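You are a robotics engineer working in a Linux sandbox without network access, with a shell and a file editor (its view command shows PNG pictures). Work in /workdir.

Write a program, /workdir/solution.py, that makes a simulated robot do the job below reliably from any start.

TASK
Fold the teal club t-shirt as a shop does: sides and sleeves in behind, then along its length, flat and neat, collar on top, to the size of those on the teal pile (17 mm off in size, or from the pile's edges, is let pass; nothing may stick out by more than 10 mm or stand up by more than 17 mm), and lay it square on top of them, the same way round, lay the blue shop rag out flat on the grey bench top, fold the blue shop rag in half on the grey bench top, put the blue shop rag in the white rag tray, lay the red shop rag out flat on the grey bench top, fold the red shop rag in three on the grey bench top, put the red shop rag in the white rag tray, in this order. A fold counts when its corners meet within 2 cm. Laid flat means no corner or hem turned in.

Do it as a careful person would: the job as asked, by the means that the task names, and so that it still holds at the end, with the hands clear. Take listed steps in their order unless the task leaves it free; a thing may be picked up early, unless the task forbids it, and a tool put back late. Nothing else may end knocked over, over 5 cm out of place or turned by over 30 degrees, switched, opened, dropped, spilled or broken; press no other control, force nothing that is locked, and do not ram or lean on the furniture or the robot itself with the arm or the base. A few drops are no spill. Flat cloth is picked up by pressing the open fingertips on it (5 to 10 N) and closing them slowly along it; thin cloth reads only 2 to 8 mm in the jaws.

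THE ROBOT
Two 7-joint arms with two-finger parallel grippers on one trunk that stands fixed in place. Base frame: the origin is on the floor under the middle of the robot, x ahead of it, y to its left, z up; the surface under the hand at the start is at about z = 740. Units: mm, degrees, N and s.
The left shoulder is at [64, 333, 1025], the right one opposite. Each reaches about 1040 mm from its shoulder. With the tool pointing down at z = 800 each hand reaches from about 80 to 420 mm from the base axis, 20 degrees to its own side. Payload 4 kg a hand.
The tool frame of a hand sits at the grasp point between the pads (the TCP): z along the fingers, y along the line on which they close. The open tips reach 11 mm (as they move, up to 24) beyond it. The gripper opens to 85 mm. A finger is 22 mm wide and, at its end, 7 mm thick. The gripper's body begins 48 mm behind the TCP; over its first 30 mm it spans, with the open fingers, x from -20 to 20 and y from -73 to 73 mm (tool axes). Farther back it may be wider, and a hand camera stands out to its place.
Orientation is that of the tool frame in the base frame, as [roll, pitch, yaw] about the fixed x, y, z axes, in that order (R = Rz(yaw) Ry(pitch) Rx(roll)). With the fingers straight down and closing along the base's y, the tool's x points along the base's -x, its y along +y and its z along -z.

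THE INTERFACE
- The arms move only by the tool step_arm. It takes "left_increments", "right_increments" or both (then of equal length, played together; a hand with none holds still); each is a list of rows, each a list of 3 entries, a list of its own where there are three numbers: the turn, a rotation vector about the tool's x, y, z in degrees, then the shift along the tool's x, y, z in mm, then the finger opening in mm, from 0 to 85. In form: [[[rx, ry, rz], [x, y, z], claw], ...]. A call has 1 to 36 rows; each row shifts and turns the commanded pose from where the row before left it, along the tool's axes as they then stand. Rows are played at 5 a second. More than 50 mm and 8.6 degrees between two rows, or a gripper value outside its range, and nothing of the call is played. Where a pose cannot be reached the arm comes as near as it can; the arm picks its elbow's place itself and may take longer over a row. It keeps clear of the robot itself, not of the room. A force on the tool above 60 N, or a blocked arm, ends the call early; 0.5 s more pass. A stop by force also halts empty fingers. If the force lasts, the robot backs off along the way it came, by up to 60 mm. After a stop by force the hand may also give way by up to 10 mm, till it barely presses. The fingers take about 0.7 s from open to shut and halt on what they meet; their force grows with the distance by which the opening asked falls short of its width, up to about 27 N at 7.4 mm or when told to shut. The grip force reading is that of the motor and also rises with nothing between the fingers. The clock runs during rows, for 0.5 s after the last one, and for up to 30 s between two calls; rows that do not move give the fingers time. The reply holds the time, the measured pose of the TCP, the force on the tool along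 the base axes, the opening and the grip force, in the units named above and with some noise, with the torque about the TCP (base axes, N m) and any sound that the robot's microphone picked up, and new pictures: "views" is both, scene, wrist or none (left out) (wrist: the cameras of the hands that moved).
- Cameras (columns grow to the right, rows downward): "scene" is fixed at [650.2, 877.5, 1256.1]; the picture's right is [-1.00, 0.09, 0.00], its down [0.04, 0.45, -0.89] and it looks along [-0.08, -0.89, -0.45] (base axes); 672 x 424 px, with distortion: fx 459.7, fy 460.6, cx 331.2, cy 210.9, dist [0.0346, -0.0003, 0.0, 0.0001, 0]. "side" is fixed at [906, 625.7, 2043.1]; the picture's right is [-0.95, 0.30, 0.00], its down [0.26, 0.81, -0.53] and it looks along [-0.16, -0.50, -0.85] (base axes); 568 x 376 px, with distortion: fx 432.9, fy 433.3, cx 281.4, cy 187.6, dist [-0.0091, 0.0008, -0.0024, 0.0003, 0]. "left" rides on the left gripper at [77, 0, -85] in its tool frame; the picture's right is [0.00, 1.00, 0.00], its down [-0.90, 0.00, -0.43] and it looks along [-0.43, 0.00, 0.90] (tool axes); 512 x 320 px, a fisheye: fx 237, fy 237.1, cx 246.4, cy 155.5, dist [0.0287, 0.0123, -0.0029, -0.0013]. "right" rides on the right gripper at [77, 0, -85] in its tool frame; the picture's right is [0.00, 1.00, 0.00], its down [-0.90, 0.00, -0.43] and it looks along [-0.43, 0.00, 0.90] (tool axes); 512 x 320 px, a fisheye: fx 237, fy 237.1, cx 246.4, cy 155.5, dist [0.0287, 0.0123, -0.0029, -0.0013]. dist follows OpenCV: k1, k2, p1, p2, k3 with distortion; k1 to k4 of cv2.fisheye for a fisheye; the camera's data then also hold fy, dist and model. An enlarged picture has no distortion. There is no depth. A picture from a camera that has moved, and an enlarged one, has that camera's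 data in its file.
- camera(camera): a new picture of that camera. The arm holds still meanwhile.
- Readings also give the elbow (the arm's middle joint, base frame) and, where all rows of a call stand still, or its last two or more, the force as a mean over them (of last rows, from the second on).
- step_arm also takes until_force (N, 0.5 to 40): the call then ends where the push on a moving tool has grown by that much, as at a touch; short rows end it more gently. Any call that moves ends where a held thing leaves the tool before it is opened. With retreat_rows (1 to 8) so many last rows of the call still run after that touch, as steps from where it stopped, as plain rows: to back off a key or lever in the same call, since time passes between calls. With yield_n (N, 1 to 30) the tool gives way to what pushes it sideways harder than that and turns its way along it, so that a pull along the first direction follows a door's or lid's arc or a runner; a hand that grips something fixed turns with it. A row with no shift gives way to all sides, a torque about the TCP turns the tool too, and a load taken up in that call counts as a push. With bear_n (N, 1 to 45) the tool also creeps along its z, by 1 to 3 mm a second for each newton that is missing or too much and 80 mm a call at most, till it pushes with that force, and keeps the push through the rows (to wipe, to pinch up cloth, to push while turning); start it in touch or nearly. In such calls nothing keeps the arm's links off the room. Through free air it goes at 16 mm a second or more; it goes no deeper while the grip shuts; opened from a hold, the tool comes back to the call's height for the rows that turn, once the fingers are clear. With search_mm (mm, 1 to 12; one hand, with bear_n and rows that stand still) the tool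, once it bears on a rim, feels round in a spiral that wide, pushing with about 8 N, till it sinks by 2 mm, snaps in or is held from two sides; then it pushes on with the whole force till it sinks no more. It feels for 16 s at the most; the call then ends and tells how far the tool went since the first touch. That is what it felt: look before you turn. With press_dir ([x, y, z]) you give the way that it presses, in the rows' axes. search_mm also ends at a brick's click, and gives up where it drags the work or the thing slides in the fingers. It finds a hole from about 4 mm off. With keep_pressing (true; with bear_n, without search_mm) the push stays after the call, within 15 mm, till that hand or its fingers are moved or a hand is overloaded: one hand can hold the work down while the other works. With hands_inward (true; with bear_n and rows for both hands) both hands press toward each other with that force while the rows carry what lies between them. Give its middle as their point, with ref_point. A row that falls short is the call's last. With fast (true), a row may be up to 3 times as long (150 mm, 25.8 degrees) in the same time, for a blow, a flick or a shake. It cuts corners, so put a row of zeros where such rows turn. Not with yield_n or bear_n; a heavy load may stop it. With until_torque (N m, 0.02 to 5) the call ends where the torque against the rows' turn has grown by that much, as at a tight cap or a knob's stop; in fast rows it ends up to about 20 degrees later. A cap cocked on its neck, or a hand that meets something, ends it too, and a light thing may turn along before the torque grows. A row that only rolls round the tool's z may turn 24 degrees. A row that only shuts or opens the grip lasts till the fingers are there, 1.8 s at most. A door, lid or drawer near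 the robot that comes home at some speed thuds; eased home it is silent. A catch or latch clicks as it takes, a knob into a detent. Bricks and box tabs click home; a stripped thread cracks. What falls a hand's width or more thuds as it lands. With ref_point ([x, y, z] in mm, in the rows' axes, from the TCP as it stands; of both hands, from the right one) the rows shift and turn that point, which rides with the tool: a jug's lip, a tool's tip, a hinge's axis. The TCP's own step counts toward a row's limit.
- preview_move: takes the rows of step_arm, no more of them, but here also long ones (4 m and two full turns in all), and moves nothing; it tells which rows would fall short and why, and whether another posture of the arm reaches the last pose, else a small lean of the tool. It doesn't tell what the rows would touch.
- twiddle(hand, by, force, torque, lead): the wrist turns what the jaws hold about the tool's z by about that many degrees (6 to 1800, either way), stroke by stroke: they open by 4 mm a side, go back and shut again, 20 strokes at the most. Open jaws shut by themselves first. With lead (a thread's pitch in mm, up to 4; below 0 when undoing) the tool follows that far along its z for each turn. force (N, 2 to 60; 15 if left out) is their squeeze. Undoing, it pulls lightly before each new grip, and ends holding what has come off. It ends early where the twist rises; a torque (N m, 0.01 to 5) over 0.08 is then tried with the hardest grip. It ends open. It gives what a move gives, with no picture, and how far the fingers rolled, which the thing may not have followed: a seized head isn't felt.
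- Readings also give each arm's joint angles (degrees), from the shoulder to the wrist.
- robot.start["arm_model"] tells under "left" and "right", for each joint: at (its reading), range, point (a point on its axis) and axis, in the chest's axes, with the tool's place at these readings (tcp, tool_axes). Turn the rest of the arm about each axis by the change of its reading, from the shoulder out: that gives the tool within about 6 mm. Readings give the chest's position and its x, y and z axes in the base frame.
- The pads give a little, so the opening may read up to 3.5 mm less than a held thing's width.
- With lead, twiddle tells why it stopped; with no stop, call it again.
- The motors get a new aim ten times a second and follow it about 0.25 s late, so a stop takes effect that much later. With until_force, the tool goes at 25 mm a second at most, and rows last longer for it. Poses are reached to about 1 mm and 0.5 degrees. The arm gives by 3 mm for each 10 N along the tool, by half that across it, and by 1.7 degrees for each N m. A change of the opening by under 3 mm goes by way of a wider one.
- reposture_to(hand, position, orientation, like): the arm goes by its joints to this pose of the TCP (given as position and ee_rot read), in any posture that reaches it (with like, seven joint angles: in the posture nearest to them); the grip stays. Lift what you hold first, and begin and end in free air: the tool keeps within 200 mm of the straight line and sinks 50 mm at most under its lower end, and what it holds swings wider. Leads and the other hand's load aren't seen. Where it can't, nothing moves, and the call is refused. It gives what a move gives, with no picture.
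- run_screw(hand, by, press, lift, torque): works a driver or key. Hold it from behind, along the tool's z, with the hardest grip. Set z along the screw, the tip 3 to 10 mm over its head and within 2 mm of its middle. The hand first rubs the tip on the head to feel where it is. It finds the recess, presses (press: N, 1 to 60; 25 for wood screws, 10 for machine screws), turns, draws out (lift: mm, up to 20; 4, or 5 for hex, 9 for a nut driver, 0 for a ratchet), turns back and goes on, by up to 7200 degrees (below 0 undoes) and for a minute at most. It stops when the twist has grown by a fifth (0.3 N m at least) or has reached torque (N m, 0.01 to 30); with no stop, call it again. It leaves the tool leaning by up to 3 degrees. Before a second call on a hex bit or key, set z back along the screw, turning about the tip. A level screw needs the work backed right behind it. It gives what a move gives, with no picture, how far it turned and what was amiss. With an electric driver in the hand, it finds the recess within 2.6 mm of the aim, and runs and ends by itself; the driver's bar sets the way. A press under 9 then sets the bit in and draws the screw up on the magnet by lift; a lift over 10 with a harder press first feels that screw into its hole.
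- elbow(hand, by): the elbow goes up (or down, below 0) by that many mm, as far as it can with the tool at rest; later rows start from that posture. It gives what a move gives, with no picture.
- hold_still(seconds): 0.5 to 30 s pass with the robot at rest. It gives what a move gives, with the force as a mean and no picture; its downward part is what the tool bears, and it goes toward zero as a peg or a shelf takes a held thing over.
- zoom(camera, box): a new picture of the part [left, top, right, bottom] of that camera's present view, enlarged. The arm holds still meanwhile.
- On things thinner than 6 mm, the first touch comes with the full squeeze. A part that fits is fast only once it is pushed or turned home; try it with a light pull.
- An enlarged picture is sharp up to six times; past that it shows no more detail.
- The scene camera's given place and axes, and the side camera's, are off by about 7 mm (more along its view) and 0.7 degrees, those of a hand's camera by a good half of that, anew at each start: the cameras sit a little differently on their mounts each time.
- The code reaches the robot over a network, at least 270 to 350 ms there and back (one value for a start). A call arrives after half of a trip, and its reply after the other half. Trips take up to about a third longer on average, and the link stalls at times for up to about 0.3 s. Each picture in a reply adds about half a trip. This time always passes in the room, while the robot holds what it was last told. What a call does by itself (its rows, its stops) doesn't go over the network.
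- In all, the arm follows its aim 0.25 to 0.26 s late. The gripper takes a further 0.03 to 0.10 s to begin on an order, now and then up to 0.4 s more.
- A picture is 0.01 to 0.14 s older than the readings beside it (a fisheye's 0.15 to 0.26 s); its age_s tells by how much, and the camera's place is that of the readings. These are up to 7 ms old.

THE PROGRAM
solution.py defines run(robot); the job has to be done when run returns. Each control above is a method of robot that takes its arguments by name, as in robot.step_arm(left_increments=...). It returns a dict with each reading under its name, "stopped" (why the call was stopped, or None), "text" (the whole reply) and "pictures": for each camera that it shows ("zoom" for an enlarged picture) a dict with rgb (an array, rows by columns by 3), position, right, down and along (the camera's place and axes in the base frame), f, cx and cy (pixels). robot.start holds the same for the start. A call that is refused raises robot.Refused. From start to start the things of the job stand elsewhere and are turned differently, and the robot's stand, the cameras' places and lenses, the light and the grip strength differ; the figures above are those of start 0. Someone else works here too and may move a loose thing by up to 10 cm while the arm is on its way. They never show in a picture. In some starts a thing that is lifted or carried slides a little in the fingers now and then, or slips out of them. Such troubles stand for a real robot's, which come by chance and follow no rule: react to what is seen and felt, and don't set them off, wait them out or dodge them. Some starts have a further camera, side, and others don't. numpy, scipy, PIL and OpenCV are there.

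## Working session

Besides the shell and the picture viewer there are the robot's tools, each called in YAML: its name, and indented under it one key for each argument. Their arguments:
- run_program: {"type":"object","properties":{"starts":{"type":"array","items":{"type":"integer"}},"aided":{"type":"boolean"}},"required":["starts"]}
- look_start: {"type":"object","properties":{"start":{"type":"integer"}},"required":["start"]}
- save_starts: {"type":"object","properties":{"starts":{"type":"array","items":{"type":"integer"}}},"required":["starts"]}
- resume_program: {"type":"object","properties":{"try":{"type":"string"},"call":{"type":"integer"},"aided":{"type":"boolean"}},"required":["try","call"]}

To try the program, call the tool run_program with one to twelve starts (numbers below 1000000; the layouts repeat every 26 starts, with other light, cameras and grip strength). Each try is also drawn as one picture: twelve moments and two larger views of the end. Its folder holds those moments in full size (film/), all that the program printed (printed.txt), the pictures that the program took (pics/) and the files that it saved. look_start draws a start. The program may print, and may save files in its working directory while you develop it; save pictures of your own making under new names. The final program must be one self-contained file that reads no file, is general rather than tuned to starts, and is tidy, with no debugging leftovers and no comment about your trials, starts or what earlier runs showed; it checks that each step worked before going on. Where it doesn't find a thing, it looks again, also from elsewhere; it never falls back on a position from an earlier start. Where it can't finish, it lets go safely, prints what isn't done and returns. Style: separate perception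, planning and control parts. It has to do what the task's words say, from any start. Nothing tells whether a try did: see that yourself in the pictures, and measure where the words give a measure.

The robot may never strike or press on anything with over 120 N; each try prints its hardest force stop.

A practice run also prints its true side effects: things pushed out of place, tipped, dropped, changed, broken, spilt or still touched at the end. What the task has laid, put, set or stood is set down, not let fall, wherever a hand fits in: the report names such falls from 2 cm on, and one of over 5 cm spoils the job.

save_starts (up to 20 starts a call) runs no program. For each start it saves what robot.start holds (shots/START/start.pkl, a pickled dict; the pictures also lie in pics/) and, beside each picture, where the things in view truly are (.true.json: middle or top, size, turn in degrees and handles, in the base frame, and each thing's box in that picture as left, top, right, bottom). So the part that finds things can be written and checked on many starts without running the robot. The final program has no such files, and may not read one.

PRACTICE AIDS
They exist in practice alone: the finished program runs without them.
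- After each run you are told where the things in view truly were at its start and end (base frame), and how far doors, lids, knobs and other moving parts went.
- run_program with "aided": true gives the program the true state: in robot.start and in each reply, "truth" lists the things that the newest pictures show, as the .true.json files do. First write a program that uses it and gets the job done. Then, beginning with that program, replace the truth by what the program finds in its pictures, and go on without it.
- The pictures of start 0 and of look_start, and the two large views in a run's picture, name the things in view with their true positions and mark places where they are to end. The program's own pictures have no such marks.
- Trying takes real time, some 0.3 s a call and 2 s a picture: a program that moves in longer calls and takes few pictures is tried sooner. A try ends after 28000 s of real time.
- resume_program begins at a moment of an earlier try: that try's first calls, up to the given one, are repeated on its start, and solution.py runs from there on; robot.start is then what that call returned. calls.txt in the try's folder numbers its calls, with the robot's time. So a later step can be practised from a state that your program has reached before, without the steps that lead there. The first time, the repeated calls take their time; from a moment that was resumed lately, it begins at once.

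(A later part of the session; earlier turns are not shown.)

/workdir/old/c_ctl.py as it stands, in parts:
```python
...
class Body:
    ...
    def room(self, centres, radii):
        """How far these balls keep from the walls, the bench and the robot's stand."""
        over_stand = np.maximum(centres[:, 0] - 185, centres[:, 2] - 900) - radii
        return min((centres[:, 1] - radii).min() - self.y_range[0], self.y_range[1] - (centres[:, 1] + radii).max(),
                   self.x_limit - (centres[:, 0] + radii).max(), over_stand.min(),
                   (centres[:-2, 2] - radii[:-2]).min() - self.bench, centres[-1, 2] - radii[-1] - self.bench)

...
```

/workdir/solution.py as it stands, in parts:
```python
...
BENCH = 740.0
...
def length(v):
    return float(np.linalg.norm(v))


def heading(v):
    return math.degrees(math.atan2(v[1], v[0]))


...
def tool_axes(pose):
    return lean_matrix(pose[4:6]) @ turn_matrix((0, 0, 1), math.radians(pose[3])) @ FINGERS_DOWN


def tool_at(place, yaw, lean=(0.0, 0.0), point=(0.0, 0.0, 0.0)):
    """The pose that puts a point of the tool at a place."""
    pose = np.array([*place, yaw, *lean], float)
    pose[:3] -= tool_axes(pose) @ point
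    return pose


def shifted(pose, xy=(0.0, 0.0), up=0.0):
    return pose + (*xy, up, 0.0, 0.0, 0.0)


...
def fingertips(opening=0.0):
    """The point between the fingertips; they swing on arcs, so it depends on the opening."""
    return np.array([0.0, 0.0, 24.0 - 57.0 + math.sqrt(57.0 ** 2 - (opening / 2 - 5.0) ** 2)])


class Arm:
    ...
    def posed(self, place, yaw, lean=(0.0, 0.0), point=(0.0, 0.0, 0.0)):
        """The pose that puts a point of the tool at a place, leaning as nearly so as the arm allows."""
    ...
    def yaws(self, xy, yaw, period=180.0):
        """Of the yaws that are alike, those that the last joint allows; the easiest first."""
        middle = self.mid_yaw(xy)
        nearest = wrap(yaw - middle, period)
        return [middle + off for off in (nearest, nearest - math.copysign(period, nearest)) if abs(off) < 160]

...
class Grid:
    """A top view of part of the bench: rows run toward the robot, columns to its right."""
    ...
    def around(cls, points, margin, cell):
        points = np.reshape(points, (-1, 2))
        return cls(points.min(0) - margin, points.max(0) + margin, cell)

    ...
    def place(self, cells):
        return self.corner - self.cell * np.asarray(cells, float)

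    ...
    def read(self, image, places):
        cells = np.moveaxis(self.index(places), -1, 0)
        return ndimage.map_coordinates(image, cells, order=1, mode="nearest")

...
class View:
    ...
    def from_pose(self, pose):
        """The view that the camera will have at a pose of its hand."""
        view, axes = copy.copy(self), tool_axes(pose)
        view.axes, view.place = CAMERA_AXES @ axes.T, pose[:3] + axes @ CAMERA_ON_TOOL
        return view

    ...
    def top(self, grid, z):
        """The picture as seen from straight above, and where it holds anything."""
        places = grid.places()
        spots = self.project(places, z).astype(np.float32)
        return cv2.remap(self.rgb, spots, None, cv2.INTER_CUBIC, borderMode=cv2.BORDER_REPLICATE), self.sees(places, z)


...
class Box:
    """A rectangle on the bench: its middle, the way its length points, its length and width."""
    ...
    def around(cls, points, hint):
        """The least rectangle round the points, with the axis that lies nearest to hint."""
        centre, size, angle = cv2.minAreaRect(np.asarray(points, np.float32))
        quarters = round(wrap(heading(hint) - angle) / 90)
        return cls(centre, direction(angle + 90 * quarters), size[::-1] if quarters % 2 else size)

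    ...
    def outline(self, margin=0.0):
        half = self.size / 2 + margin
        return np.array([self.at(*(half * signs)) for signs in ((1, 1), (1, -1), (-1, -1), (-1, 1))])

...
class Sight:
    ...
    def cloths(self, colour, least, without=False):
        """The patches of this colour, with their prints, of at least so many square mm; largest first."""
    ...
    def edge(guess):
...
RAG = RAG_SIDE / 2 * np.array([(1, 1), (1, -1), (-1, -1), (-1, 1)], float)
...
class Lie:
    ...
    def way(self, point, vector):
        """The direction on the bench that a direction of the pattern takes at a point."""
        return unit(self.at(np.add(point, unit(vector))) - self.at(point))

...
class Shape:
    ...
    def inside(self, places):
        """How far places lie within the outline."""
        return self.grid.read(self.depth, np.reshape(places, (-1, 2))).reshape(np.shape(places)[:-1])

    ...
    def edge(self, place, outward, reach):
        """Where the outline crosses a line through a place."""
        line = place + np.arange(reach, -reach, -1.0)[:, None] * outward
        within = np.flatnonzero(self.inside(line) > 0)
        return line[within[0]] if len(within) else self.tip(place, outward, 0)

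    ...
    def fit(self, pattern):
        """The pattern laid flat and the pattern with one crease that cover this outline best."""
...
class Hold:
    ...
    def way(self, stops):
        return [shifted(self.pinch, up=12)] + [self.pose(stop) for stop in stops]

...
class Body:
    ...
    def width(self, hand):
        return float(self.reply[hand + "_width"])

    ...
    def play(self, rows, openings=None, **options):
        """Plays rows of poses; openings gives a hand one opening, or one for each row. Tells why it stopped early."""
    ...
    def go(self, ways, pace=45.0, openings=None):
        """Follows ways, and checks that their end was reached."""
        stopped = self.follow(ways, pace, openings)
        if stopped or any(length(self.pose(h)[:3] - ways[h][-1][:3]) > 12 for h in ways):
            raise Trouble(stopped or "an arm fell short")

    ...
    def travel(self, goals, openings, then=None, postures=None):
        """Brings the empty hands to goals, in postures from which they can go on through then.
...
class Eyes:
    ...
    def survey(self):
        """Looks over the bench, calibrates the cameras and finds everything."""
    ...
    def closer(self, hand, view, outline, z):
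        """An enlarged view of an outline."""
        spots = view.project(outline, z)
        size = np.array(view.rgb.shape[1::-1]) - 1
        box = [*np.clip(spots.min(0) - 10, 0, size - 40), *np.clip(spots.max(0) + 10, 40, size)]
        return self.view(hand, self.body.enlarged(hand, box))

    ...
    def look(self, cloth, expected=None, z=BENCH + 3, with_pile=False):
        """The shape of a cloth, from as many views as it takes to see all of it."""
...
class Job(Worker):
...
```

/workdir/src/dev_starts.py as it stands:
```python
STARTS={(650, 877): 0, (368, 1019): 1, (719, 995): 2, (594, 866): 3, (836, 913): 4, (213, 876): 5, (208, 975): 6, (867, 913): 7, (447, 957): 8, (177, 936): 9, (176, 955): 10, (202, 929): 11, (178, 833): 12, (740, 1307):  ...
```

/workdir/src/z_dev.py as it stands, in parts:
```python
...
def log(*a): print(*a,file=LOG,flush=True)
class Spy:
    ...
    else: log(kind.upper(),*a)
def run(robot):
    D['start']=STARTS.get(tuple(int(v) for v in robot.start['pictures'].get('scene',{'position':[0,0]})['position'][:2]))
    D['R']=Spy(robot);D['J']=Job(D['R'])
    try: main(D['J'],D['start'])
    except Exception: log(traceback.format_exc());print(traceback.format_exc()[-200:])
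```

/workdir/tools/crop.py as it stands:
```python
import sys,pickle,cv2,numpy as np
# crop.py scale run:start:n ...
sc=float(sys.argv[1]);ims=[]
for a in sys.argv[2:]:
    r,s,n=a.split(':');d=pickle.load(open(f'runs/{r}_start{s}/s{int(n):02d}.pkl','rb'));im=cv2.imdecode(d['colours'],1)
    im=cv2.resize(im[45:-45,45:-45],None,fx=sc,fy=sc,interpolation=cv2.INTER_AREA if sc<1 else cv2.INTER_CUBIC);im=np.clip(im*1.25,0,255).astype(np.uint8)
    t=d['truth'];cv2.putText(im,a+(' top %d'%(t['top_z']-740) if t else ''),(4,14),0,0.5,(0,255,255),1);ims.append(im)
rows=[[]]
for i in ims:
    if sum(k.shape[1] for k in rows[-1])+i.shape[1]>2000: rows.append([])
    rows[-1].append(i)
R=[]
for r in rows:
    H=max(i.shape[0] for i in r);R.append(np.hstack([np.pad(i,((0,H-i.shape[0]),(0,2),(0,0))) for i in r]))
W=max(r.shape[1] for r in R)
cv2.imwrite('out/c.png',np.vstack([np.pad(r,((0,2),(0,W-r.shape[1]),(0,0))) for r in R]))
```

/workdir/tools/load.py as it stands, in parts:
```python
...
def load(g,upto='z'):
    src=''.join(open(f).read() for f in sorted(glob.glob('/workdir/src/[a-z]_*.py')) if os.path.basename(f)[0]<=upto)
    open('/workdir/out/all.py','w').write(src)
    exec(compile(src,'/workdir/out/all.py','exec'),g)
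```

View /workdir/out/m.png

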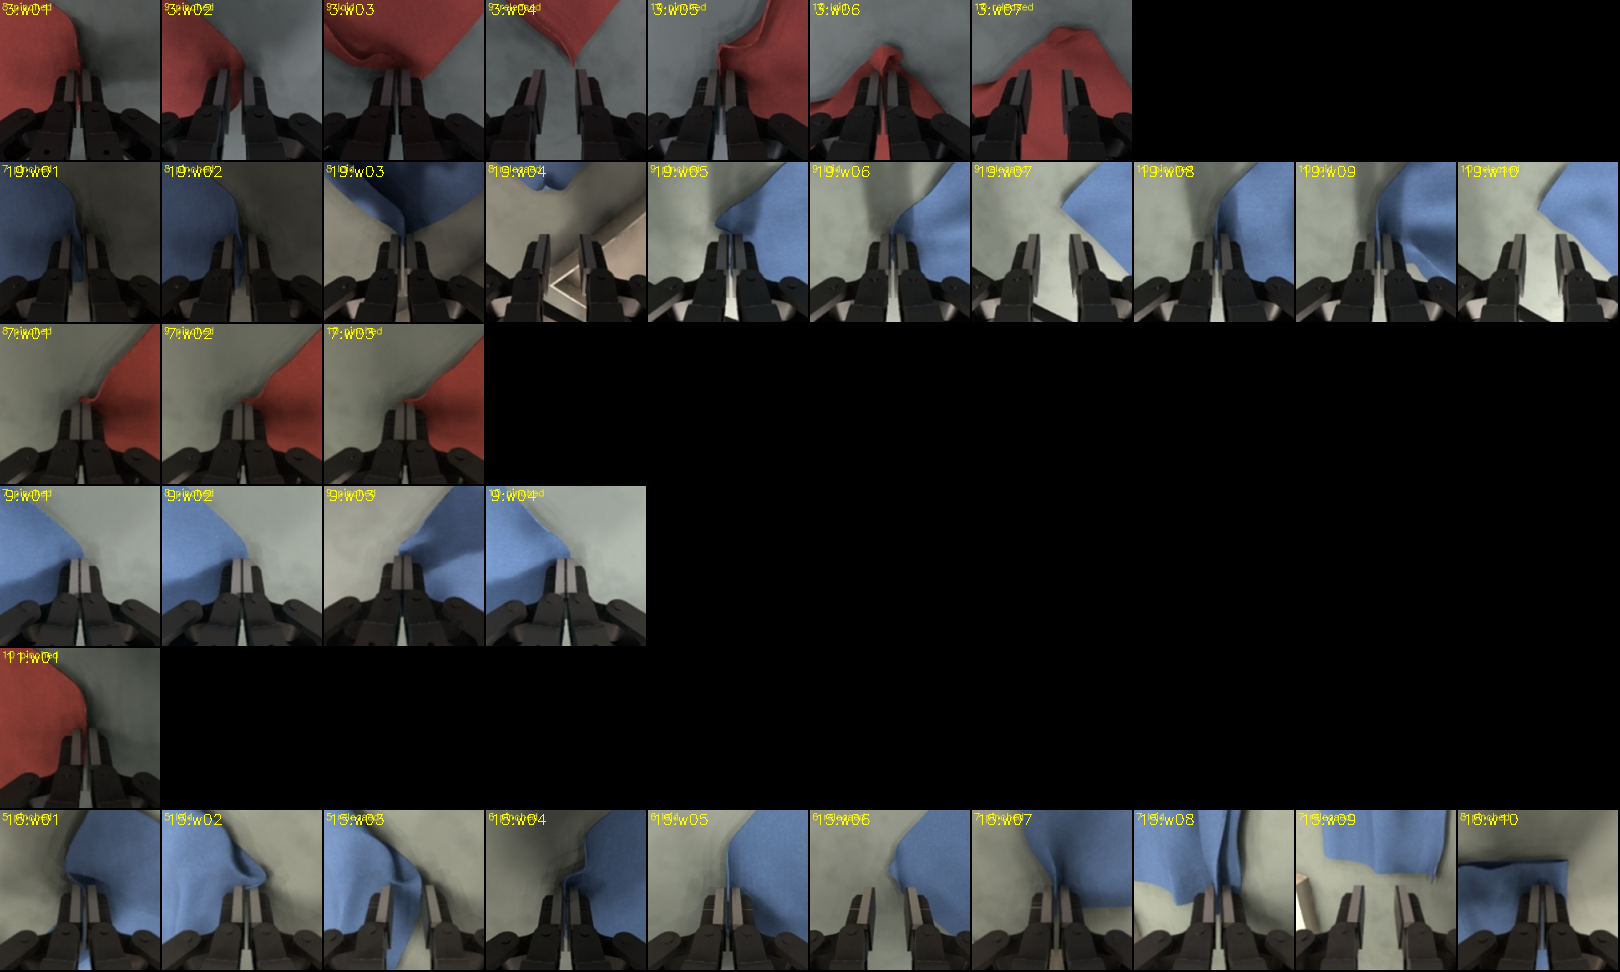

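```bash
cd /workdir; python3 tools/crop.py 1.45 011:7:8 011:19:9 011:19:10 011:11:10 011:15:7 011:15:8 011:3:10 011:19:7; cat tools/t_map.py; cat tools/mock.py | head -120
```

```text
import sys;sys.path.insert(0,'tools');from load import load;load(globals())
import pickle
exec(open('src/z_dev.py').read().split('NAMES=')[0])
s=pickle.load(open('shots/0/start.pkl','rb'));arms={h:Arm(s['arm_model'][h],np.array(s['chest position'])) for h in HANDS};room=Room();room.right=-530
def cost(grips,goals):
    st=fold_stops(grips,goals,BENCH+2);H=plan_holds(arms,room,grips,st)
    if not H: return 99
    return max(max(length(h.pinch[4:]),length(h.pose(st[-1])[4:])) for h in H)
for ang in eval(sys.argv[1]):
  print('angle',ang)
  for cx in (460,520,580):
    row=[]
    for cy in (-40,40,120,200):
        lie=Lie(SHIRT,*(np.array([cx,cy])-215*direction(ang)),ang);c=[]
        for side in(1,-1):
            o=lie.way((200,0),(0,side));G=[Grip(lie.spread((d,side*a)),o,closings=(0,25,-25)) for d,a in((136,231),(415,157))]
            c.append(cost(G,[lie.spread((d,side*(184-a))) for d,a in((136,231),(415,157))]))
        o=direction(ang);c.append(cost([Grip(lie.spread((431,a)),o) for a in(72,-72)],[lie.spread((27,a)) for a in(72,-72)]))
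        row.append('%2d %2d %2d'%tuple(c))
    print(' ',cx,' | '.join(row),flush=True)
"""Kinematic mock with origami cloth: python3 tools/mock.py start (runs solution.py in out/mock_START)"""
import sys,os,pickle,inspect,time,numpy as np,cv2
from scipy.spatial.transform import Rotation as Ro
S=int(sys.argv[1]);src=open('/workdir/solution.py').read()
os.makedirs(f'/workdir/out/mock_{S}',exist_ok=True);os.chdir(f'/workdir/out/mock_{S}');os.system('rm -f *')
G={};exec(compile(src,'/workdir/solution.py','exec'),G);globals().update({k:v for k,v in G.items() if k not in('S','src','run','os','D')})
T=pickle.load(open('/workdir/out/layouts.pkl','rb'))[S];off=T['grey bench top_top']['top'][1]+10
PILES={0:(369,433,-77),1:(505,532,-82),3:(452,399,-98),5:(407,396,-95),7:(379,468,-62),8:(465,477,-90),9:(390,484,-85),11:(406,486,-119),14:(421,488,-90),15:(498,536,-94),16:(464,480,-77),19:(406,483,-107)}
rng=np.random.default_rng(S);p=PILES.get(S,(rng.uniform(370,500),390+off+rng.uniform(0,45),rng.uniform(-119,-62)))
pile=Box(p[:2],direction(p[2]+90),(217,179));t=T['white rag tray'];tray=Box(t['centre'][:2],direction(t['yaw']),(330,200))
COL=dict(teal=(70,110,113),blue=(72,90,135),red=(180,78,75))
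class Cloth:
    def __init__(s,c):
        P=SHIRT if c=='teal' else RAG;g=Grid.around(P,3,1.5);s.m=g.points(g.fill(P));s.c=c;s.z=742
        s.p=np.array(T[NAMES[c]]['centre'][:2])+rotated(s.m-s.m.mean(0),40+S*0)*0.42;s.up=np.ones(len(s.m),bool);s.lay=np.zeros(len(s.m))
        s.pink=(np.linalg.norm(s.m-(150,0),axis=1)<36)&(c=='teal')
C={c:Cloth(c) for c in COL};TG=Grid((0,-900),(1200,1000),2.)
noise=cv2.GaussianBlur(rng.normal(0,1,TG.shape).astype(np.float32),(0,0),2.5)*25
def layers():
    P=TG.places();im=np.dstack([120+noise]*3);im[(P[...,1]<-630+off)|(P[...,1]>610+off)|(P[...,0]>1020)]=(170,150,140);im[P[...,0]<200]=40
    out=[(740,im,None)];im2=np.zeros_like(im);m2=TG.fill(tray.outline());im2[m2]=(180,168,163);out.append((768,im2,m2))
    im3=np.zeros_like(im);m3=TG.fill(pile.outline());im3[m3]=COL['teal'];im3[np.linalg.norm(P-pile.at(-43,0),axis=-1)<33]=(220,150,168);out.append((780,im3,m3))
    for c in C.values():
        im=np.zeros(TG.shape+(3,),np.float32);m=np.zeros(TG.shape,bool);o=np.argsort(c.lay,kind='stable');i=np.clip(np.round(TG.index(c.p[o])).astype(int),0,np.array(TG.shape)-1)
        im[i[:,0],i[:,1]]=np.where((c.pink&c.up)[o,None],(220,150,168),COL[c.c]);m[i[:,0],i[:,1]]=1
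        h=ndimage.binary_closing(m,iterations=2)&~m;im[h]=COL[c.c];out.append((c.z,im,m|h))
    return out
class Robot:
    class Refused(Exception): pass
    def __init__(s):
        s.start=pickle.load(open(f'/workdir/shots/{S}/start.pkl','rb'));s.arm={h:Arm(s.start['arm_model'][h],np.array(s.start['chest position'])) for h in HANDS}
        s.q={h:np.array(s.start[h+'_joint angles'],float) for h in HANDS};s.w=dict.fromkeys(HANDS,85.);s.t=0;s.held={};s.tex=None
        s.pic=s.start['pictures']['left']
    def fk(s,h): return s.arm[h].forward(s.q[h])[:2]
    def tip(s,h): p,A=s.fk(h);return p+A[:,2]*24
    def reply(s,**k):
        r=dict(t=round(s.t,1),stopped=None,text='',pictures={})
        for h in HANDS:
            p,A=s.fk(h);r.update({h+'_position':p.round(1).tolist(),h+'_ee_rot':Ro.from_matrix(A).as_euler('xyz',True).tolist(),h+'_joint angles':s.q[h].tolist(),h+'_force':[0,0,0],h+'_width':3. if h in s.held else s.w[h],h+'_gripper_force':0})
        r.update(k);return r
    def step_arm(s,left_increments=None,right_increments=None,bear_n=None,until_force=None,**k):
        R={h:r for h,r in zip(HANDS,(left_increments,right_increments)) if r};n=len(next(iter(R.values())));assert n<=36
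        cmd={h:list(s.fk(h)) for h in R};s.t+=1.0+(2 if bear_n else 0)
        for i in range(n):
            s.t+=0.2
            for h in R:
                rv,sh,w=R[h][i];assert length(rv)<=8.6*(3 if k.get('fast') else 1) and length(sh)<=50*(3 if k.get('fast') else 1) and 0<=w<=85,(rv,sh,w)
                cmd[h][0]=cmd[h][0]+cmd[h][1]@sh;cmd[h][1]=cmd[h][1]@Ro.from_rotvec(rv,degrees=True).as_matrix()
                pose=s.arm[h].pose_of(cmd[h][0],Ro.from_matrix(cmd[h][1]).as_euler('xyz',True),s.q[h]);q=s.arm[h].solve(s.q[h],pose,20)
                if q is None: print('SHORT',h,pose);return s.reply()
                s.q[h]=q
                if w<1 and s.w[h]>=1 and bear_n:
                    tp=s.tip(h)[:2];c=min(C.values(),key=lambda c:np.linalg.norm(c.p-tp,axis=1).min());d=np.linalg.norm(c.p-tp,axis=1)
                    if d.min()<12: j=(d-0.01*c.lay).argmin();s.held[h]=dict(c=c,j=j,p0=tp,path=[])
                if h in s.held: s.held[h]['path'].append(s.tip(h))
                s.w[h]=w
            if s.held and all(s.w[h]>5 for h in s.held): s.drop()
            if until_force and len(s.held)==2:
                a,b=s.held.values()
                if length(s.tip('left')-s.tip('right'))>length(a['c'].m[a['j']]-b['c'].m[b['j']])+8: return s.reply(stopped='force')
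        return s.reply()
    def drop(s):
        F={f.function:f.frame.f_locals for f in inspect.stack()};H=list(s.held.values());c=H[0]['c'];q=np.array([h['path'][-1][:2] for h in H]);s.held={};s.tex=None
        if 'fold' in F:
            L=F['fold'];e=np.mean([g.edge for g in L['grips']],0);g=np.mean(L['goals'],0);n=unit(g-e);d=(c.p-(e+g)/2)@n;k=d<0;c.p[k]-=2*d[k,None]*n;c.up[k]^=True;c.lay[k]=2*c.lay.max()+1-c.lay[k]
        elif 'transfer' in F:
            L=F['transfer'];l=L['packet'].local(c.p)*(1,-1 if L['flip'] else 1);c.p=L['goal'].centre+rotated(l,heading(L['goal'].axis));c.z=L['floor']+4
            if L['flip']: c.up^=True;c.lay=c.lay.max()-c.lay
        elif 'draw_out' in F:
            a=F['draw_out']['bearing'];v=c.m-c.m[H[0]['j']];r=np.linalg.norm(v,axis=1);ph=np.radians(wrap(np.degrees(np.arctan2(v[:,1],v[:,0]))-heading(v.mean(0))))*0.4
            c.p=q[0]+rotated(np.c_[-r*np.cos(ph),-r*np.sin(ph)],a)
        elif 'lay_out' in F and len(H)==2:
            a=direction(F['lay_out']['bearing']);m0,m1=c.m[H[0]['j']],c.m[H[1]['j']];e=unit(m1-m0);E=unit(q[1]-q[0]);u=(c.m-(m0+m1)/2)@e;v=(c.m-m0)@left_of(e)
            small=min((v>0).mean(),(v<0).mean())<0.1;sg=np.sign(v.mean())*np.ones(len(v)) if small else np.where(v>0,1,-1)
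            c.p=q.mean(0)+u[:,None]*E-(v*sg)[:,None]*a;c.up=(left_of(E)@(-a)*sg>0)^(len(sys.argv)>2);c.lay=(sg>0)*1.
        else: c.p=c.p+(q-np.array([h['p0'] for h in H])).mean(0)*0.3
    def reposture_to(s,hand,position,orientation,like): s.q[hand]=np.array(like);s.t+=3;return s.reply()
    def shoot(s,h,pic):
        p,A=s.fk(h);ax=CAMERA_AXES@A.T;pic=dict(pic,position=p+A@CAMERA_ON_TOOL,right=ax[0],down=ax[1],along=ax[2]);H,W=pic['rgb'].shape[:2]
        x,y=np.meshgrid((np.arange(W)-pic['cx'])/pic['f'],(np.arange(H)-pic['cy'])/pic['f']);r=np.hypot(x,y)+1e-9
        if pic.get('model')=='fisheye': th=np.linspace(0,1.4,200);th=np.interp(r,th*np.polyval([*pic['dist'][::-1],1],th**2),th)
        else: th=np.arctan(r)
        ray=np.dstack([x/r*np.sin(th),y/r*np.sin(th),np.cos(th)])@ax;s.tex=s.tex or layers()
        for z,im,m in s.tex:
            i=TG.index(pic['position'][:2]+ray[...,:2]*((z-pic['position'][2])/np.minimum(ray[...,2:],-1e-3)))[...,::-1].astype(np.float32)
            if m is None: out=cv2.remap(im,i,None,1,borderMode=1)
            else: a=cv2.remap(m.astype(np.float32),i,None,1)[...,None];out=out*(1-a)+cv2.remap(im,i,None,1)
        pic['rgb']=out.clip(0,255).astype(np.uint8);return pic
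    def camera(s,camera): s.t+=.5;return dict(text='',stopped=None,pictures={camera:s.shoot(camera,s.pic)})
    def zoom(s,camera,box):
        k=512/max(box[2]-box[0],box[3]-box[1])*0.8;s.t+=.5
        return dict(text='',stopped=None,pictures={'zoom':s.shoot(camera,dict(rgb=np.zeros((512,512,3)),f=237*k,cx=256-k*((box[0]+box[2])/2-246),cy=256-k*((box[1]+box[3])/2-155)))})
t0=time.time();r=Robot();G['run'](r);print('start',S,'sim %.0f s, real %.0f s'%(r.t,time.time()-t0))
```

View /workdir/out/c.png

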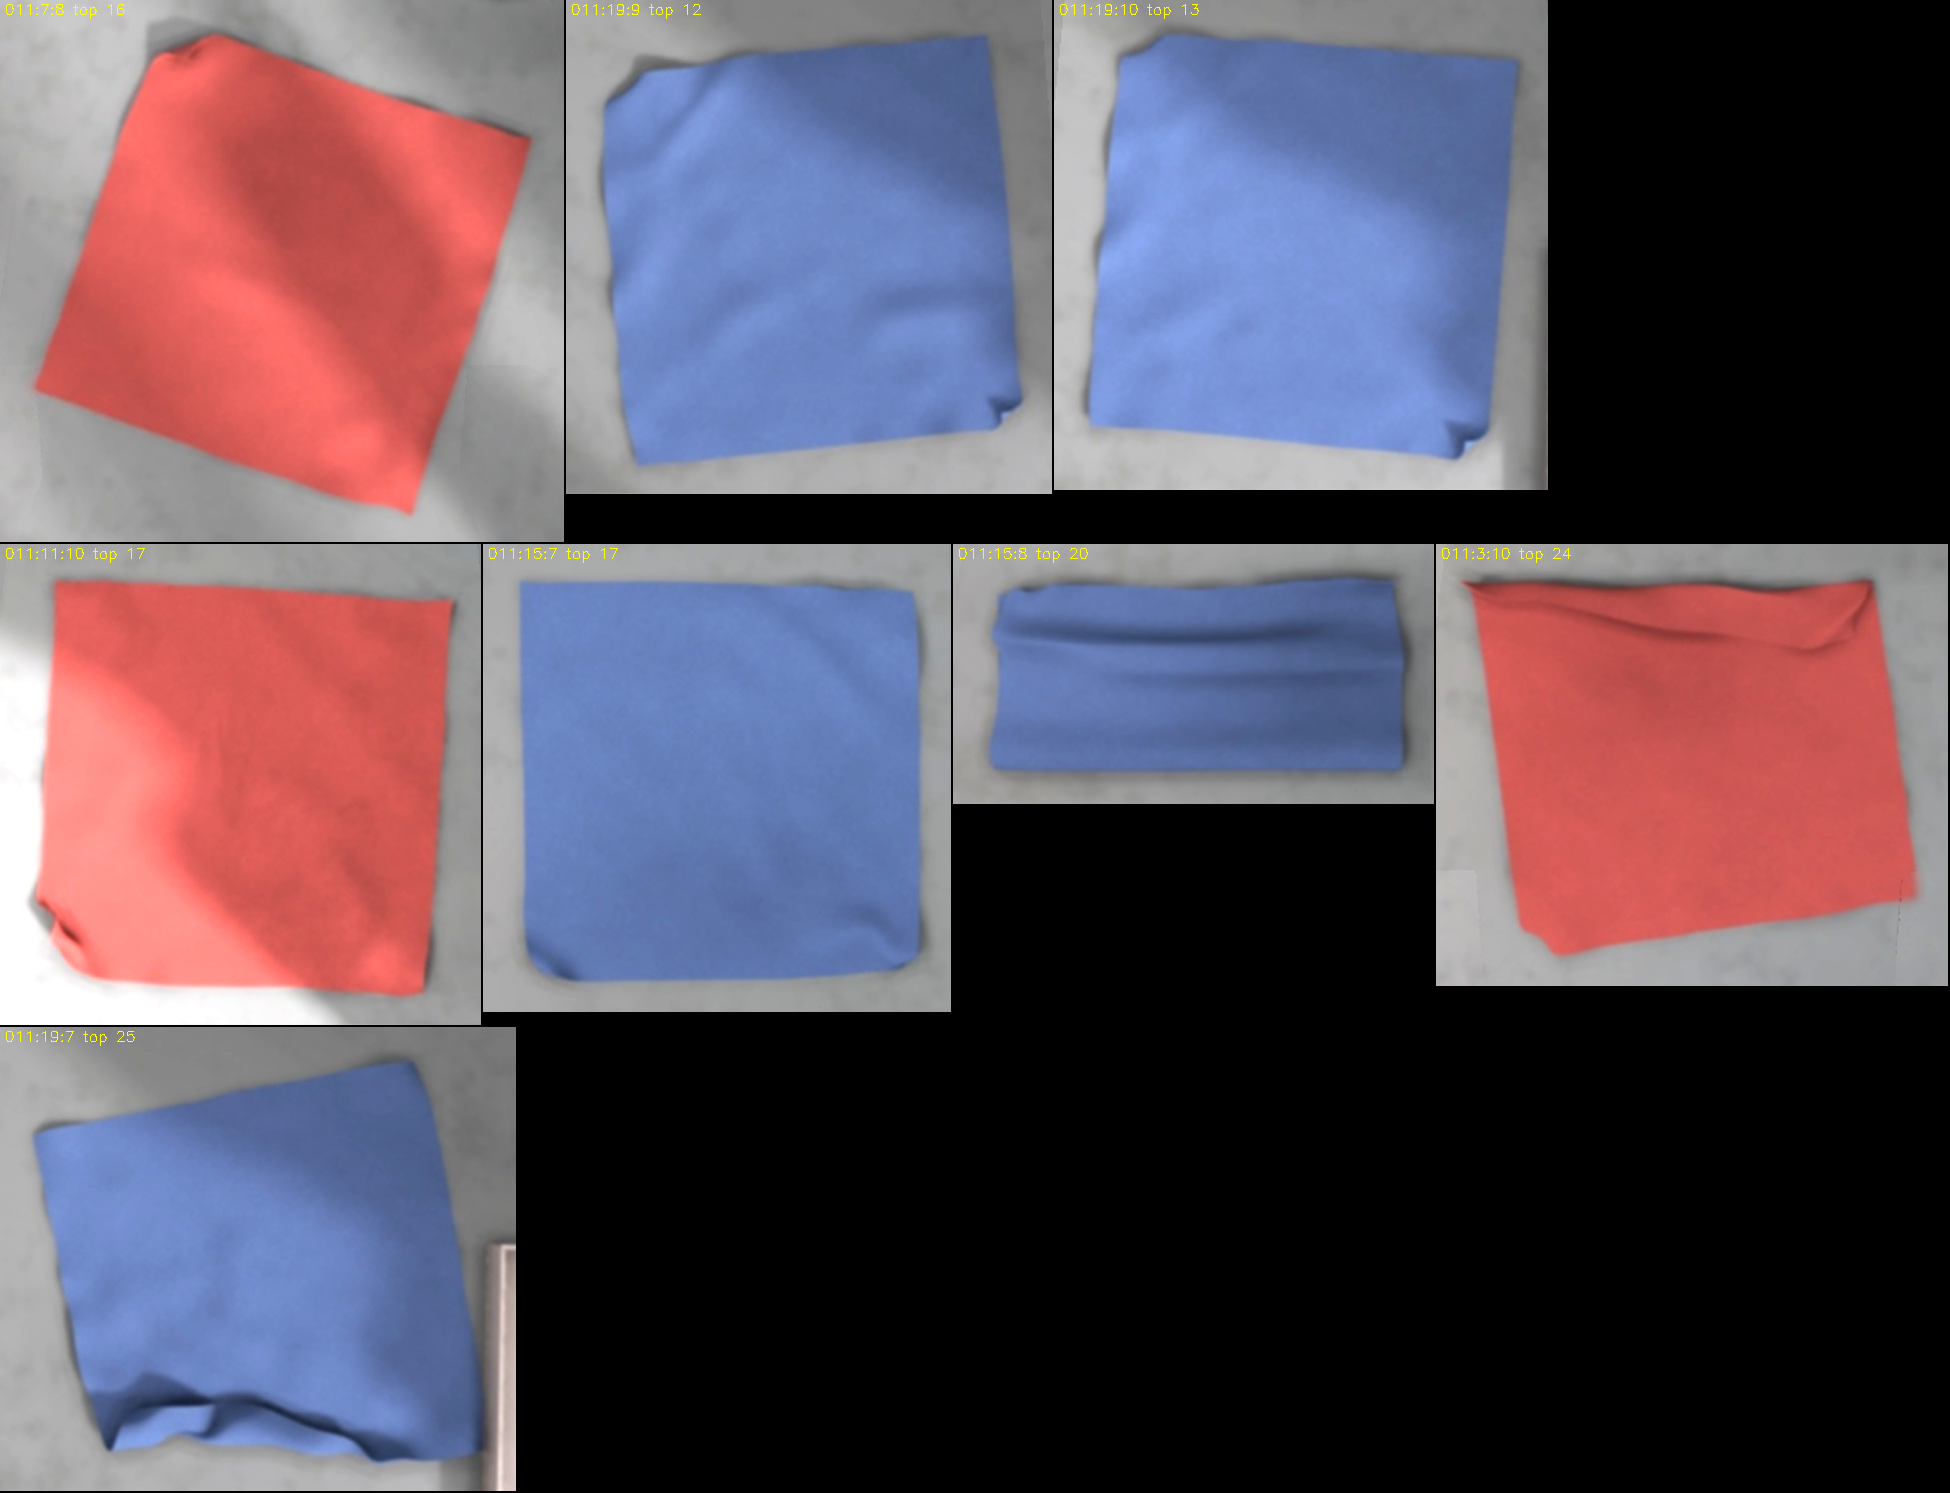

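```bash
cd /workdir; sed -n 66,76p runs/011_start15/calls.txt | cut -c1-150; grep -B6 -A1 'PLAN fold #71' runs/011_start15/log.txt | cut -c1-150; cat tools/b.sh; cat src/dev_starts.py | cut -c1-300; python3 -c "
import pickle
s=pickle.load(open('shots/0/start.pkl','rb'));print(s.keys());print(s['arm_model'])
s=pickle.load(open('shots/7/start.pkl','rb'));print(s['arm_model']['left'],s['chest position'])
d=pickle.load(open('runs/011_start1/s10.pkl','rb'));print(d['truth'])
d=pickle.load(open('runs/011_start15/s08.pkl','rb'));print(d['truth'])
"
```

```text
66 208.1 s step_arm
67 216.2 s reposture_to
68 220.0 s reposture_to
69 221.7 s step_arm
70 222.1 s camera
71 222.6 s zoom
72 228.7 s step_arm
73 237.4 s step_arm
74 237.7 s camera
75 242.8 s step_arm
76 243.2 s camera
  #70 camera left  t 
  #71 zoom left  t 
LOOK 7 blue t 221.7 area 73832 views 2 [[335.0, -69.0, 741.0], [581.0, -70.0, 741.0], [589.0, 202.0, 742.0], [319.0, 188.0, 743.0]] None open 1.0 top 
GAPS [  0.6  -8.8 -11.5 -10.2]
FIT flat 0.979 creased 0.979 False
BOX [449.  61.] -179.5 [272. 272.]
PLAN fold #71 r [320. -62.] [271.   0.  -0.] -> [556. -60.] [271. -27.   1.] l [316. 182.] [91. -0.  0.] -> [561. 184.] [ 91. -30.  -0.]
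  #72 step_arm 16  t 228.7 l [326 181 770] F[-0.4 -0.7 -1. ] w36.4 g0.1 r [332 -64 772] F[-1.  -0.5  0.9] w36.7 g0.1
#!/bin/bash
cd /workdir; cat src/[a-y]_*.py src/dev_starts.py src/z_dev.py exp/$1.py > solution.py
STARTS={(650, 877): 0, (368, 1019): 1, (719, 995): 2, (594, 866): 3, (836, 913): 4, (213, 876): 5, (208, 975): 6, (867, 913): 7, (447, 957): 8, (177, 936): 9, (176, 955): 10, (202, 929): 11, (178, 833): 12, (740, 1307): 13, (849, 968): 14, (179, 947): 15, (169, 953): 16, (917, 1321): 17, (745, 1362)
dict_keys(['stopped', 'text', 't', 'left_position', 'left_ee_rot', 'left_force', 'left_ft_torque', 'left_width', 'left_gripper_force', 'left_joint angles', 'left_elbow', 'right_position', 'right_ee_rot', 'right_force', 'right_ft_torque', 'right_width', 'right_gripper_force', 'right_joint angles', 'right_elbow', 'chest position', 'chest axes', 'pictures', 'arm_model'])
{'left': {'at': [50.53, 36.9, 9.95, 54.94, -5.95, 88.58, 137.61], 'range': [[-175.0, 175.0], [-126.0, 126.0], [-175.0, 175.0], [2.0, 145.0], [-175.0, 175.0], [-117.0, 117.0], [-175.0, 175.0]], 'point': [[60.0, 330.0, -128.4], [64.1, 333.4, 0.0], [149.4, 240.0, 168.2], [225.4, 137.8, 335.8], [375.0, -7.4, 330.0], [453.0, -78.9, 327.4], [452.9, -79.0, 159.9]], 'axis': [[0.0, 0.0, -1.0], [0.7719, 0.6357, 0.0], [0.3817, -0.4634, 0.7997], [0.6725, 0.7328, 0.1037], [0.7383, -0.6741, -0.0247], [0.6743, 0.7385, 0.0], [0.0001, 0.0, -1.0]], 'slides': [False, False, False, False, False, False, False], 'tcp': [452.9, -79.0, 17.9], 'tool_axes': [[-1.0, 0.0001, -0.0001], [0.0001, 1.0, 0.0], [0.0001, 0.0, -1.0]]}, 'right': {'at': [-0.1, 10.07, 33.86, 104.03, -6.04, 67.68, -144.15], 'range': [[-175.0, 175.0], [-126.0, 126.0], [-175.0, 175.0], [2.0, 145.0], [-175.0, 175.0], [-117.0, 117.0], [-175.0, 175.0]], 'point':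 [[60.0, -330.0, -128.4], [60.0, -335.4, 0.0], [96.8, -341.8, 207.1], [137.1, -336.6, 413.7], [296.9, -444.2, 333.9], [376.4, -501.5, 293.7], [376.5, -501.4, 126.2]], 'axis': [[0.0, 0.0, 1.0], [0.0018, 1.0, 0.0], [-0.1748, 0.0003, -0.9846], [0.55, 0.8295, -0.0974], [-0.7499, 0.5418, 0.3796], [0.5857, 0.8106, 0.0], [-0.0001, 0.0001, 1.0]], 'slides': [False, False, False, False, False, False, False], 'tcp': [376.5, -501.4, -15.8], 'tool_axes': [[-1.0, 0.0, -0.0001], [0.0, 1.0, -0.0001], [0.0001, -0.0001, -1.0]]}}
{'at': [35.24, 26.55, -22.7, 76.59, 10.13, 78.8, 122.25], 'range': [[-175.0, 175.0], [-126.0, 126.0], [-175.0, 175.0], [2.0, 145.0], [-175.0, 175.0], [-117.0, 117.0], [-175.0, 175.0]], 'point': [[60.0, 330.0, -128.4], [63.1, 334.4, 0.0], [143.6, 285.3, 188.2], [215.2, 227.5, 377.5], [319.2, 51.1, 338.2], [374.5, -36.9, 317.7], [374.4, -37.0, 150.2]], 'axis': [[0.0, 0.0, -1.0], [0.577, 0.8167, 0.0], [0.3651, -0.2579, 0.8945], [0.8142, 0.5543, -0.1725], [0.5237, -0.8296, -0.1938], [0.8456, 0.5338, 0.0], [0.0002, -0.0003, -1.0]], 'slides': [False, False, False, False, False, False, False], 'tcp': [374.4, -37.1, 8.2], 'tool_axes': [[-1.0, -0.0001, -0.0002], [-0.0001, 1.0, -0.0003], [0.0002, -0.0003, -1.0]]} [0.2, -0.1, 1024.7]
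{'name': 'teal club t-shirt', 'centre': [480.0, 534.0, 795.0], 'corners': [[377.0, 613.0, 803.0], [391.0, 436.0, 796.0], [599.0, 452.0, 786.0], [601.0, 617.0, 794.0]], 'top_z': 818.0, 'own_corners': [[542.0, 573.0, 790.0], [551.0, 471.0, 788.0], [509.0, 539.0, 786.0], [534.0, 536.0, 793.0]], 'lies_open': 0.3, 'neck': [614.0, 529.0, 783.0]}
{'name': 'blue shop rag', 'centre': [551.0, 69.0, 744.0], 'corners': [[485.0, 208.0, 741.0], [484.0, -70.0, 741.0], [612.0, -65.0, 759.0], [606.0, 208.0, 741.0]], 'top_z': 760.0, 'own_corners': [[612.0, -65.0, 759.0], [604.0, -66.0, 741.0], [606.0, 208.0, 741.0], [606.0, 184.0, 751.0]], 'lies_open': 0.48}
```

```bash
cd /workdir; python3 - <<'E'
import pickle
s=pickle.load(open('shots/0/start.pkl','rb'))
t=open('src/dev_starts.py').read().split('\n')[0]
open('src/dev_starts.py','w').write(t+'\nMODEL=%r\n'%s['arm_model'])
z=open('src/z_dev.py').read()
z=z.replace("""    D['start']=STARTS.get(tuple(int(v) for v in robot.start['pictures'].get('scene',{'position':[0,0]})['position'][:2]))
    D['R']=Spy(robot);D['J']=Job(D['R'])
""","""    D['start']=STARTS.get(tuple(int(v) for v in robot.start['pictures'].get('scene',{'position':[0,0]})['position'][:2]))
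    D['R']=Spy(robot);log('KEYS',list(robot.start),os.getcwd(),time.time())
    if 'arm_model' not in robot.start or 'left_position' not in robot.start:
        r=robot.hold_still(seconds=0.5);D['R'].start={'chest position':[0.1,-0.1,1024.8],**robot.start,**r,'arm_model':MODEL};D['t0']=r['t']
    D['J']=Job(D['R'])
""")
z=z.replace("def run(robot):","""def closeup(place,label,half=45,z=BENCH+3):
    J=D['J'];hand='left' if place[1]>0 else 'right';arm=J.body.arms[hand];yaw=J.body.pose(hand)[3]
    pose=arm.posed((*place,z+75),yaw);pose[:2]-=(tool_axes(pose)@(45,0,0))[:2]
    if length(J.body.pose(hand)[:3]-pose[:3])<130: J.body.go({hand:[pose]},openings={hand:85})
    else: J.body.travel({hand:pose},{hand:85})
    g=Grid.around([place],half,half/150);v=J.eyes.closer(hand,J.eyes.sample.from_pose(J.body.pose(hand)),Box(place,(1,0),(2*half,2*half)).outline(),z)
    im=np.clip(v.top(g,z)[0][...,::-1]*1.3,0,255).astype(np.uint8).copy();cv2.putText(im,label,(2,30),0,0.5,(0,255,255));D['k']+=1;cv2.imwrite('w%02d.jpg'%D['k'],im)
def run(robot):""")
open('src/z_dev.py','w').write(z)
E
cat > exp/e10.py <<'E'

def near_hand(p): return 'left' if p[1]>30 else 'right'
def at(J,p,closing,opening,z=BENCH+8):
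    h=near_hand(p);yaw=J.body.arms[h].yaws(p,closing-90)[0];pose=tool_at((*p,z),yaw,(0,0),fingertips(opening))
    J.body.travel({h:pose},{h:opening});return h,pose
def stroke(J,p,way,dist,force):
    h,pose=at(J,p,heading(way),0,BENCH+12)
    rows=[shifted(pose,(0.3*(k%2),0),-4*min(k+1,2)) for k in range(3)]+[shifted(pose,way*d,-8) for d in np.arange(5,dist+1,5)]
    J.body.play({h:rows},bear_n=force);J.body.go({h:[shifted(J.body.pose(h),up=30)]})
def spread(J,p,way,w,force):
    h,pose=at(J,p,heading(way),0,BENCH+12)
    rows=[shifted(pose,(0.3*(k%2),0),-4*min(k+1,2)) for k in range(9)]
    J.body.play({h:rows},{h:np.array([0,0,0,.2,.4,.6,.8,1,1])*w},bear_n=force);J.body.go({h:[shifted(J.body.pose(h),up=30)]})
def pinch1(J,p,closing,w,shut=0):
    h,pose=at(J,p,closing,w,BENCH+9)
    sh=np.array([1,1,1,1,.8,.6,.4,.2,0,0]);rows=[shifted(pose,(0.3*(k%2),0),-min(k+1,2)*2.5) for k in range(10)]
    J.body.play({h:rows},{h:shut+sh*(w-shut)},bear_n=7);return h,J.body.pose(h)
def main(J,start):
    J.eyes.survey()
    c=max(('red','blue'),key=lambda c:J.room.cloths[c].area)
    def see():
        shape=J.eyes.look(c);lie=shape.fit(RAG)[0];gaps=[float(shape.inside(lie.at(p))) for p in RAG];log('GAPS',np.array(gaps));return shape,lie,gaps
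    shape,lie,gaps=see()
    order=np.argsort(gaps)
    for i in order[:2]:
        if gaps[i]>-7: continue
        o=lie.way(RAG[i],RAG[i]);tip=lie.at(RAG[i]);mid=tip-o*20
        closeup(mid,'bad %d'%gaps[i])
        stroke(J,tip+o*(gaps[i]-10),-o,25,3);closeup(mid,'in')
        spread(J,tip+o*(gaps[i]-14),o,40,3);closeup(mid,'spread')
    shape,lie,gaps=see()
    good=order[::-1][:2]
    for n,i in enumerate(good):
        o=lie.way(RAG[i],RAG[i]);tip=lie.at(RAG[i]);mid=tip-o*20
        h,pose=pinch1(J,tip-o*30,heading(o)+90,30)
        J.body.go({h:[shifted(pose,-o*5,30)]},10);log('PLEAT',J.body.width(h))
        J.body.go({h:[shifted(pose,o*3,10),shifted(pose,o*3,2)]},10)
        if n==0: J.body.play({h:[shifted(pose,o*3+(0.3*(k%2),0),2) for k in range(7)]},{h:[0,0,8,16,24,32,32]},bear_n=2)
        else: J.body.play({h:[shifted(pose,o*3,5)]*3},{h:30})
        J.body.go({h:[shifted(J.body.pose(h),up=30)]});closeup(mid,'pleat '+('unpinch','open')[n])
    shape,lie,gaps=see()
    for n,(kind,w,d) in enumerate((('edge',36,28),('edge',44,44),('pleat',36,9),('pleat',26,9))):
        m=(RAG[n]+RAG[n-1])/2;o=lie.way(m,m);e=shape.edge(lie.at(m),o,30)
        h,pose=pinch1(J,e-o*(d-w/2 if kind=='edge' else d),heading(o)+90*(kind=='pleat'),w)
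        J.body.go({h:[shifted(pose,-o*10,40)]},10);log(kind.upper(),J.body.width(h))
        J.body.go({h:[shifted(pose,o*0,10),shifted(pose,o*0,2)]},10)
        J.body.play({h:[shifted(pose,(0.3*(k%2),0),2) for k in range(7)]},{h:np.array([0,0,.25,.5,.75,1,1])*w},bear_n=2)
        J.body.go({h:[shifted(J.body.pose(h),up=30)]});closeup(e-o*15,'%s %d %d'%(kind,w,d))
    see()
E
tools/b.sh e10; python3 -c "import ast;ast.parse(open('solution.py').read())"
```

```text
(no output)
```

resume_program:
  try: "011_start15"
  call: 69
  aided: true

```text
start 15: the program ran to its end; ended at 429 s after 85 calls; force stops 0; side effects: none; picture: runs/012_start15/film.png
truly, at the start (base frame, mm): teal club t-shirt middle [393.0, 112.0, 772.0], its own corners (two of the hem, then the upper outer ends) [[373.0, 189.0, 741.0], [395.0, 119.0, 741.0], [306.0, 44.0, 741.0], [457.0, 181.0, 741.0]], the middle of its top edge [387.0, 25.0, 745.0], 20% lying open; blue shop rag middle [639.0, 495.0, 767.0], its own corners [[680.0, 426.0, 743.0], [665.0, 538.0, 741.0], [528.0, 517.0, 782.0], [576.0, 401.0, 743.0]], 26% lying open; grey bench top top [610.0, 90.0, 740.0], turned -90.0 degrees; white rag tray top [343.0, -280.0, 744.0], turned -90.0 degrees; red shop rag middle [587.0, -344.0, 761.0], its own corners [[575.0, -344.0, 741.0], [520.0, -306.0, 761.0], [517.0, -348.0, 768.0], [706.0, -402.0, 752.0]], 22% lying open; white rag tray middle [343.0, -280.0, 754.0], turned -90.0 degrees
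truly, at the end (base frame, mm): teal club t-shirt middle [813.0, -27.0, 752.0], its own corners (two of the hem, then the upper outer ends) [[889.0, -48.0, 742.0], [670.0, -94.0, 748.0], [830.0, -216.0, 750.0], [860.0, 214.0, 754.0]], the middle of its top edge [797.0, -28.0, 751.0], 42% lying open; blue shop rag middle [469.0, 72.0, 743.0], its own corners [[351.0, -71.0, 741.0], [602.0, -55.0, 741.0], [600.0, 215.0, 741.0], [329.0, 193.0, 746.0]], 95% lying open; grey bench top top [610.0, 90.0, 740.0], turned -90.0 degrees; white rag tray top [343.0, -280.0, 744.0], turned -90.0 degrees; red shop rag middle [587.0, -344.0, 761.0], its own corners [[575.0, -344.0, 741.0], [520.0, -306.0, 761.0], [517.0, -348.0, 768.0], [706.0, -402.0, 752.0]], 22% lying open; white rag tray middle [343.0, -280.0, 754.0], turned -90.0 degrees
tion.py", line 1144, in go
    raise Trouble(stopped or "an arm fell short")
<run_path>.Trouble: stopped in row 3 (left hand): the held thing left the tool; the commanded pose is now the measured one
```

resume_program:
  try: "011_start19"
  call: 73
  aided: true

```text
start 19: the program ran to its end; ended at 389 s after 85 calls; force stops 0; side effects: none; picture: runs/013_start19/film.png
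truly, at the start (base frame, mm): teal club t-shirt middle [409.0, 120.0, 772.0], its own corners (two of the hem, then the upper outer ends) [[398.0, 198.0, 741.0], [412.0, 127.0, 741.0], [314.0, 63.0, 741.0], [481.0, 180.0, 741.0]], the middle of its top edge [392.0, 34.0, 745.0], 21% lying open; blue shop rag middle [630.0, 498.0, 758.0], its own corners [[679.0, 425.0, 742.0], [665.0, 538.0, 741.0], [531.0, 528.0, 759.0], [562.0, 396.0, 741.0]], 29% lying open; grey bench top top [610.0, 90.0, 740.0], turned -90.0 degrees; white rag tray top [340.0, -200.0, 744.0], turned -91.0 degrees; red shop rag middle [587.0, -344.0, 761.0], its own corners [[574.0, -344.0, 741.0], [520.0, -306.0, 761.0], [517.0, -348.0, 768.0], [705.0, -403.0, 752.0]], 22% lying open; white rag tray middle [340.0, -200.0, 754.0], turned -91.0 degrees
truly, at the end (base frame, mm): teal club t-shirt middle [820.0, 1.0, 754.0], its own corners (two of the hem, then the upper outer ends) [[892.0, -40.0, 750.0], [714.0, -57.0, 742.0], [816.0, -141.0, 741.0], [848.0, 241.0, 741.0]], the middle of its top edge [770.0, 11.0, 762.0], 36% lying open; blue shop rag middle [444.0, 181.0, 743.0], its own corners [[581.0, 53.0, 744.0], [549.0, 309.0, 741.0], [292.0, 297.0, 746.0], [354.0, 53.0, 750.0]], 93% lying open; grey bench top top [610.0, 90.0, 740.0], turned -90.0 degrees; white rag tray top [340.0, -200.0, 744.0], turned -91.0 degrees; red shop rag middle [587.0, -344.0, 761.0], its own corners [[574.0, -344.0, 741.0], [520.0, -306.0, 761.0], [517.0, -348.0, 768.0], [705.0, -403.0, 752.0]], 22% lying open; folded club t-shirt middle [406.0, 483.0, 771.0], turned -107.0 degrees; folded club t-shirt middle [416.0, 484.0, 750.0], turned -109.0 degrees; white rag tray middle [340.0, -200.0, 754.0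], turned -91.0 degrees
tion.py", line 1144, in go
    raise Trouble(stopped or "an arm fell short")
<run_path>.Trouble: stopped in row 3 (left hand): the held thing left the tool; the commanded pose is now the measured one
```

```bash
cd /workdir; ls -d runs/01[2-9]*; head -3 runs/01[2-9]*/log.txt | cut -c1-600
```

```text
runs/012_start15
runs/013_start19
==> runs/012_start15/log.txt <==
KEYS ['stopped', 'text', 't', 'left_position', 'left_ee_rot', 'left_force', 'left_ft_torque', 'left_width', 'left_gripper_force', 'left_joint angles', 'left_elbow', 'right_position', 'right_ee_rot', 'right_force', 'right_ft_torque', 'right_width', 'right_gripper_force', 'right_joint angles', 'right_elbow', "left joints allow a turn about the tool's z of", "right joints allow a turn about the tool's z of", 'chest position', 'chest axes', 'truth', 'pictures', 'arm_model'] /workdir/runs/012_start15 1797949494.9130764
  #1 step_arm 13  t 225.3 l [ 420  461 1181] F[-0.2  0.  -0.1] w85.1 g0.1 r [ 420 -330 1184] F[ 0.4  0.1 -0.7] w85.0 g0.1
  #2 camera left  t 

==> runs/013_start19/log.txt <==
KEYS ['stopped', 'text', 't', 'left_position', 'left_ee_rot', 'left_force', 'left_ft_torque', 'left_width', 'left_gripper_force', 'left_joint angles', 'left_elbow', 'right_position', 'right_ee_rot', 'right_force', 'right_ft_torque', 'right_width', 'right_gripper_force', 'right_joint angles', 'right_elbow', "left joints allow a turn about the tool's z of", "right joints allow a turn about the tool's z of", 'chest position', 'chest axes', 'truth', 'pictures', 'arm_model'] /workdir/runs/013_start19 1797950111.132333
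  #1 step_arm 10  t 214.4 l [ 423  461 1182] F[ 0.  -0.5  0.3] w85.1 g0.2 r [ 420 -330 1181] F[-0.8 -0.3  0.1] w85.4 g0.1
  #2 camera left  t 
```

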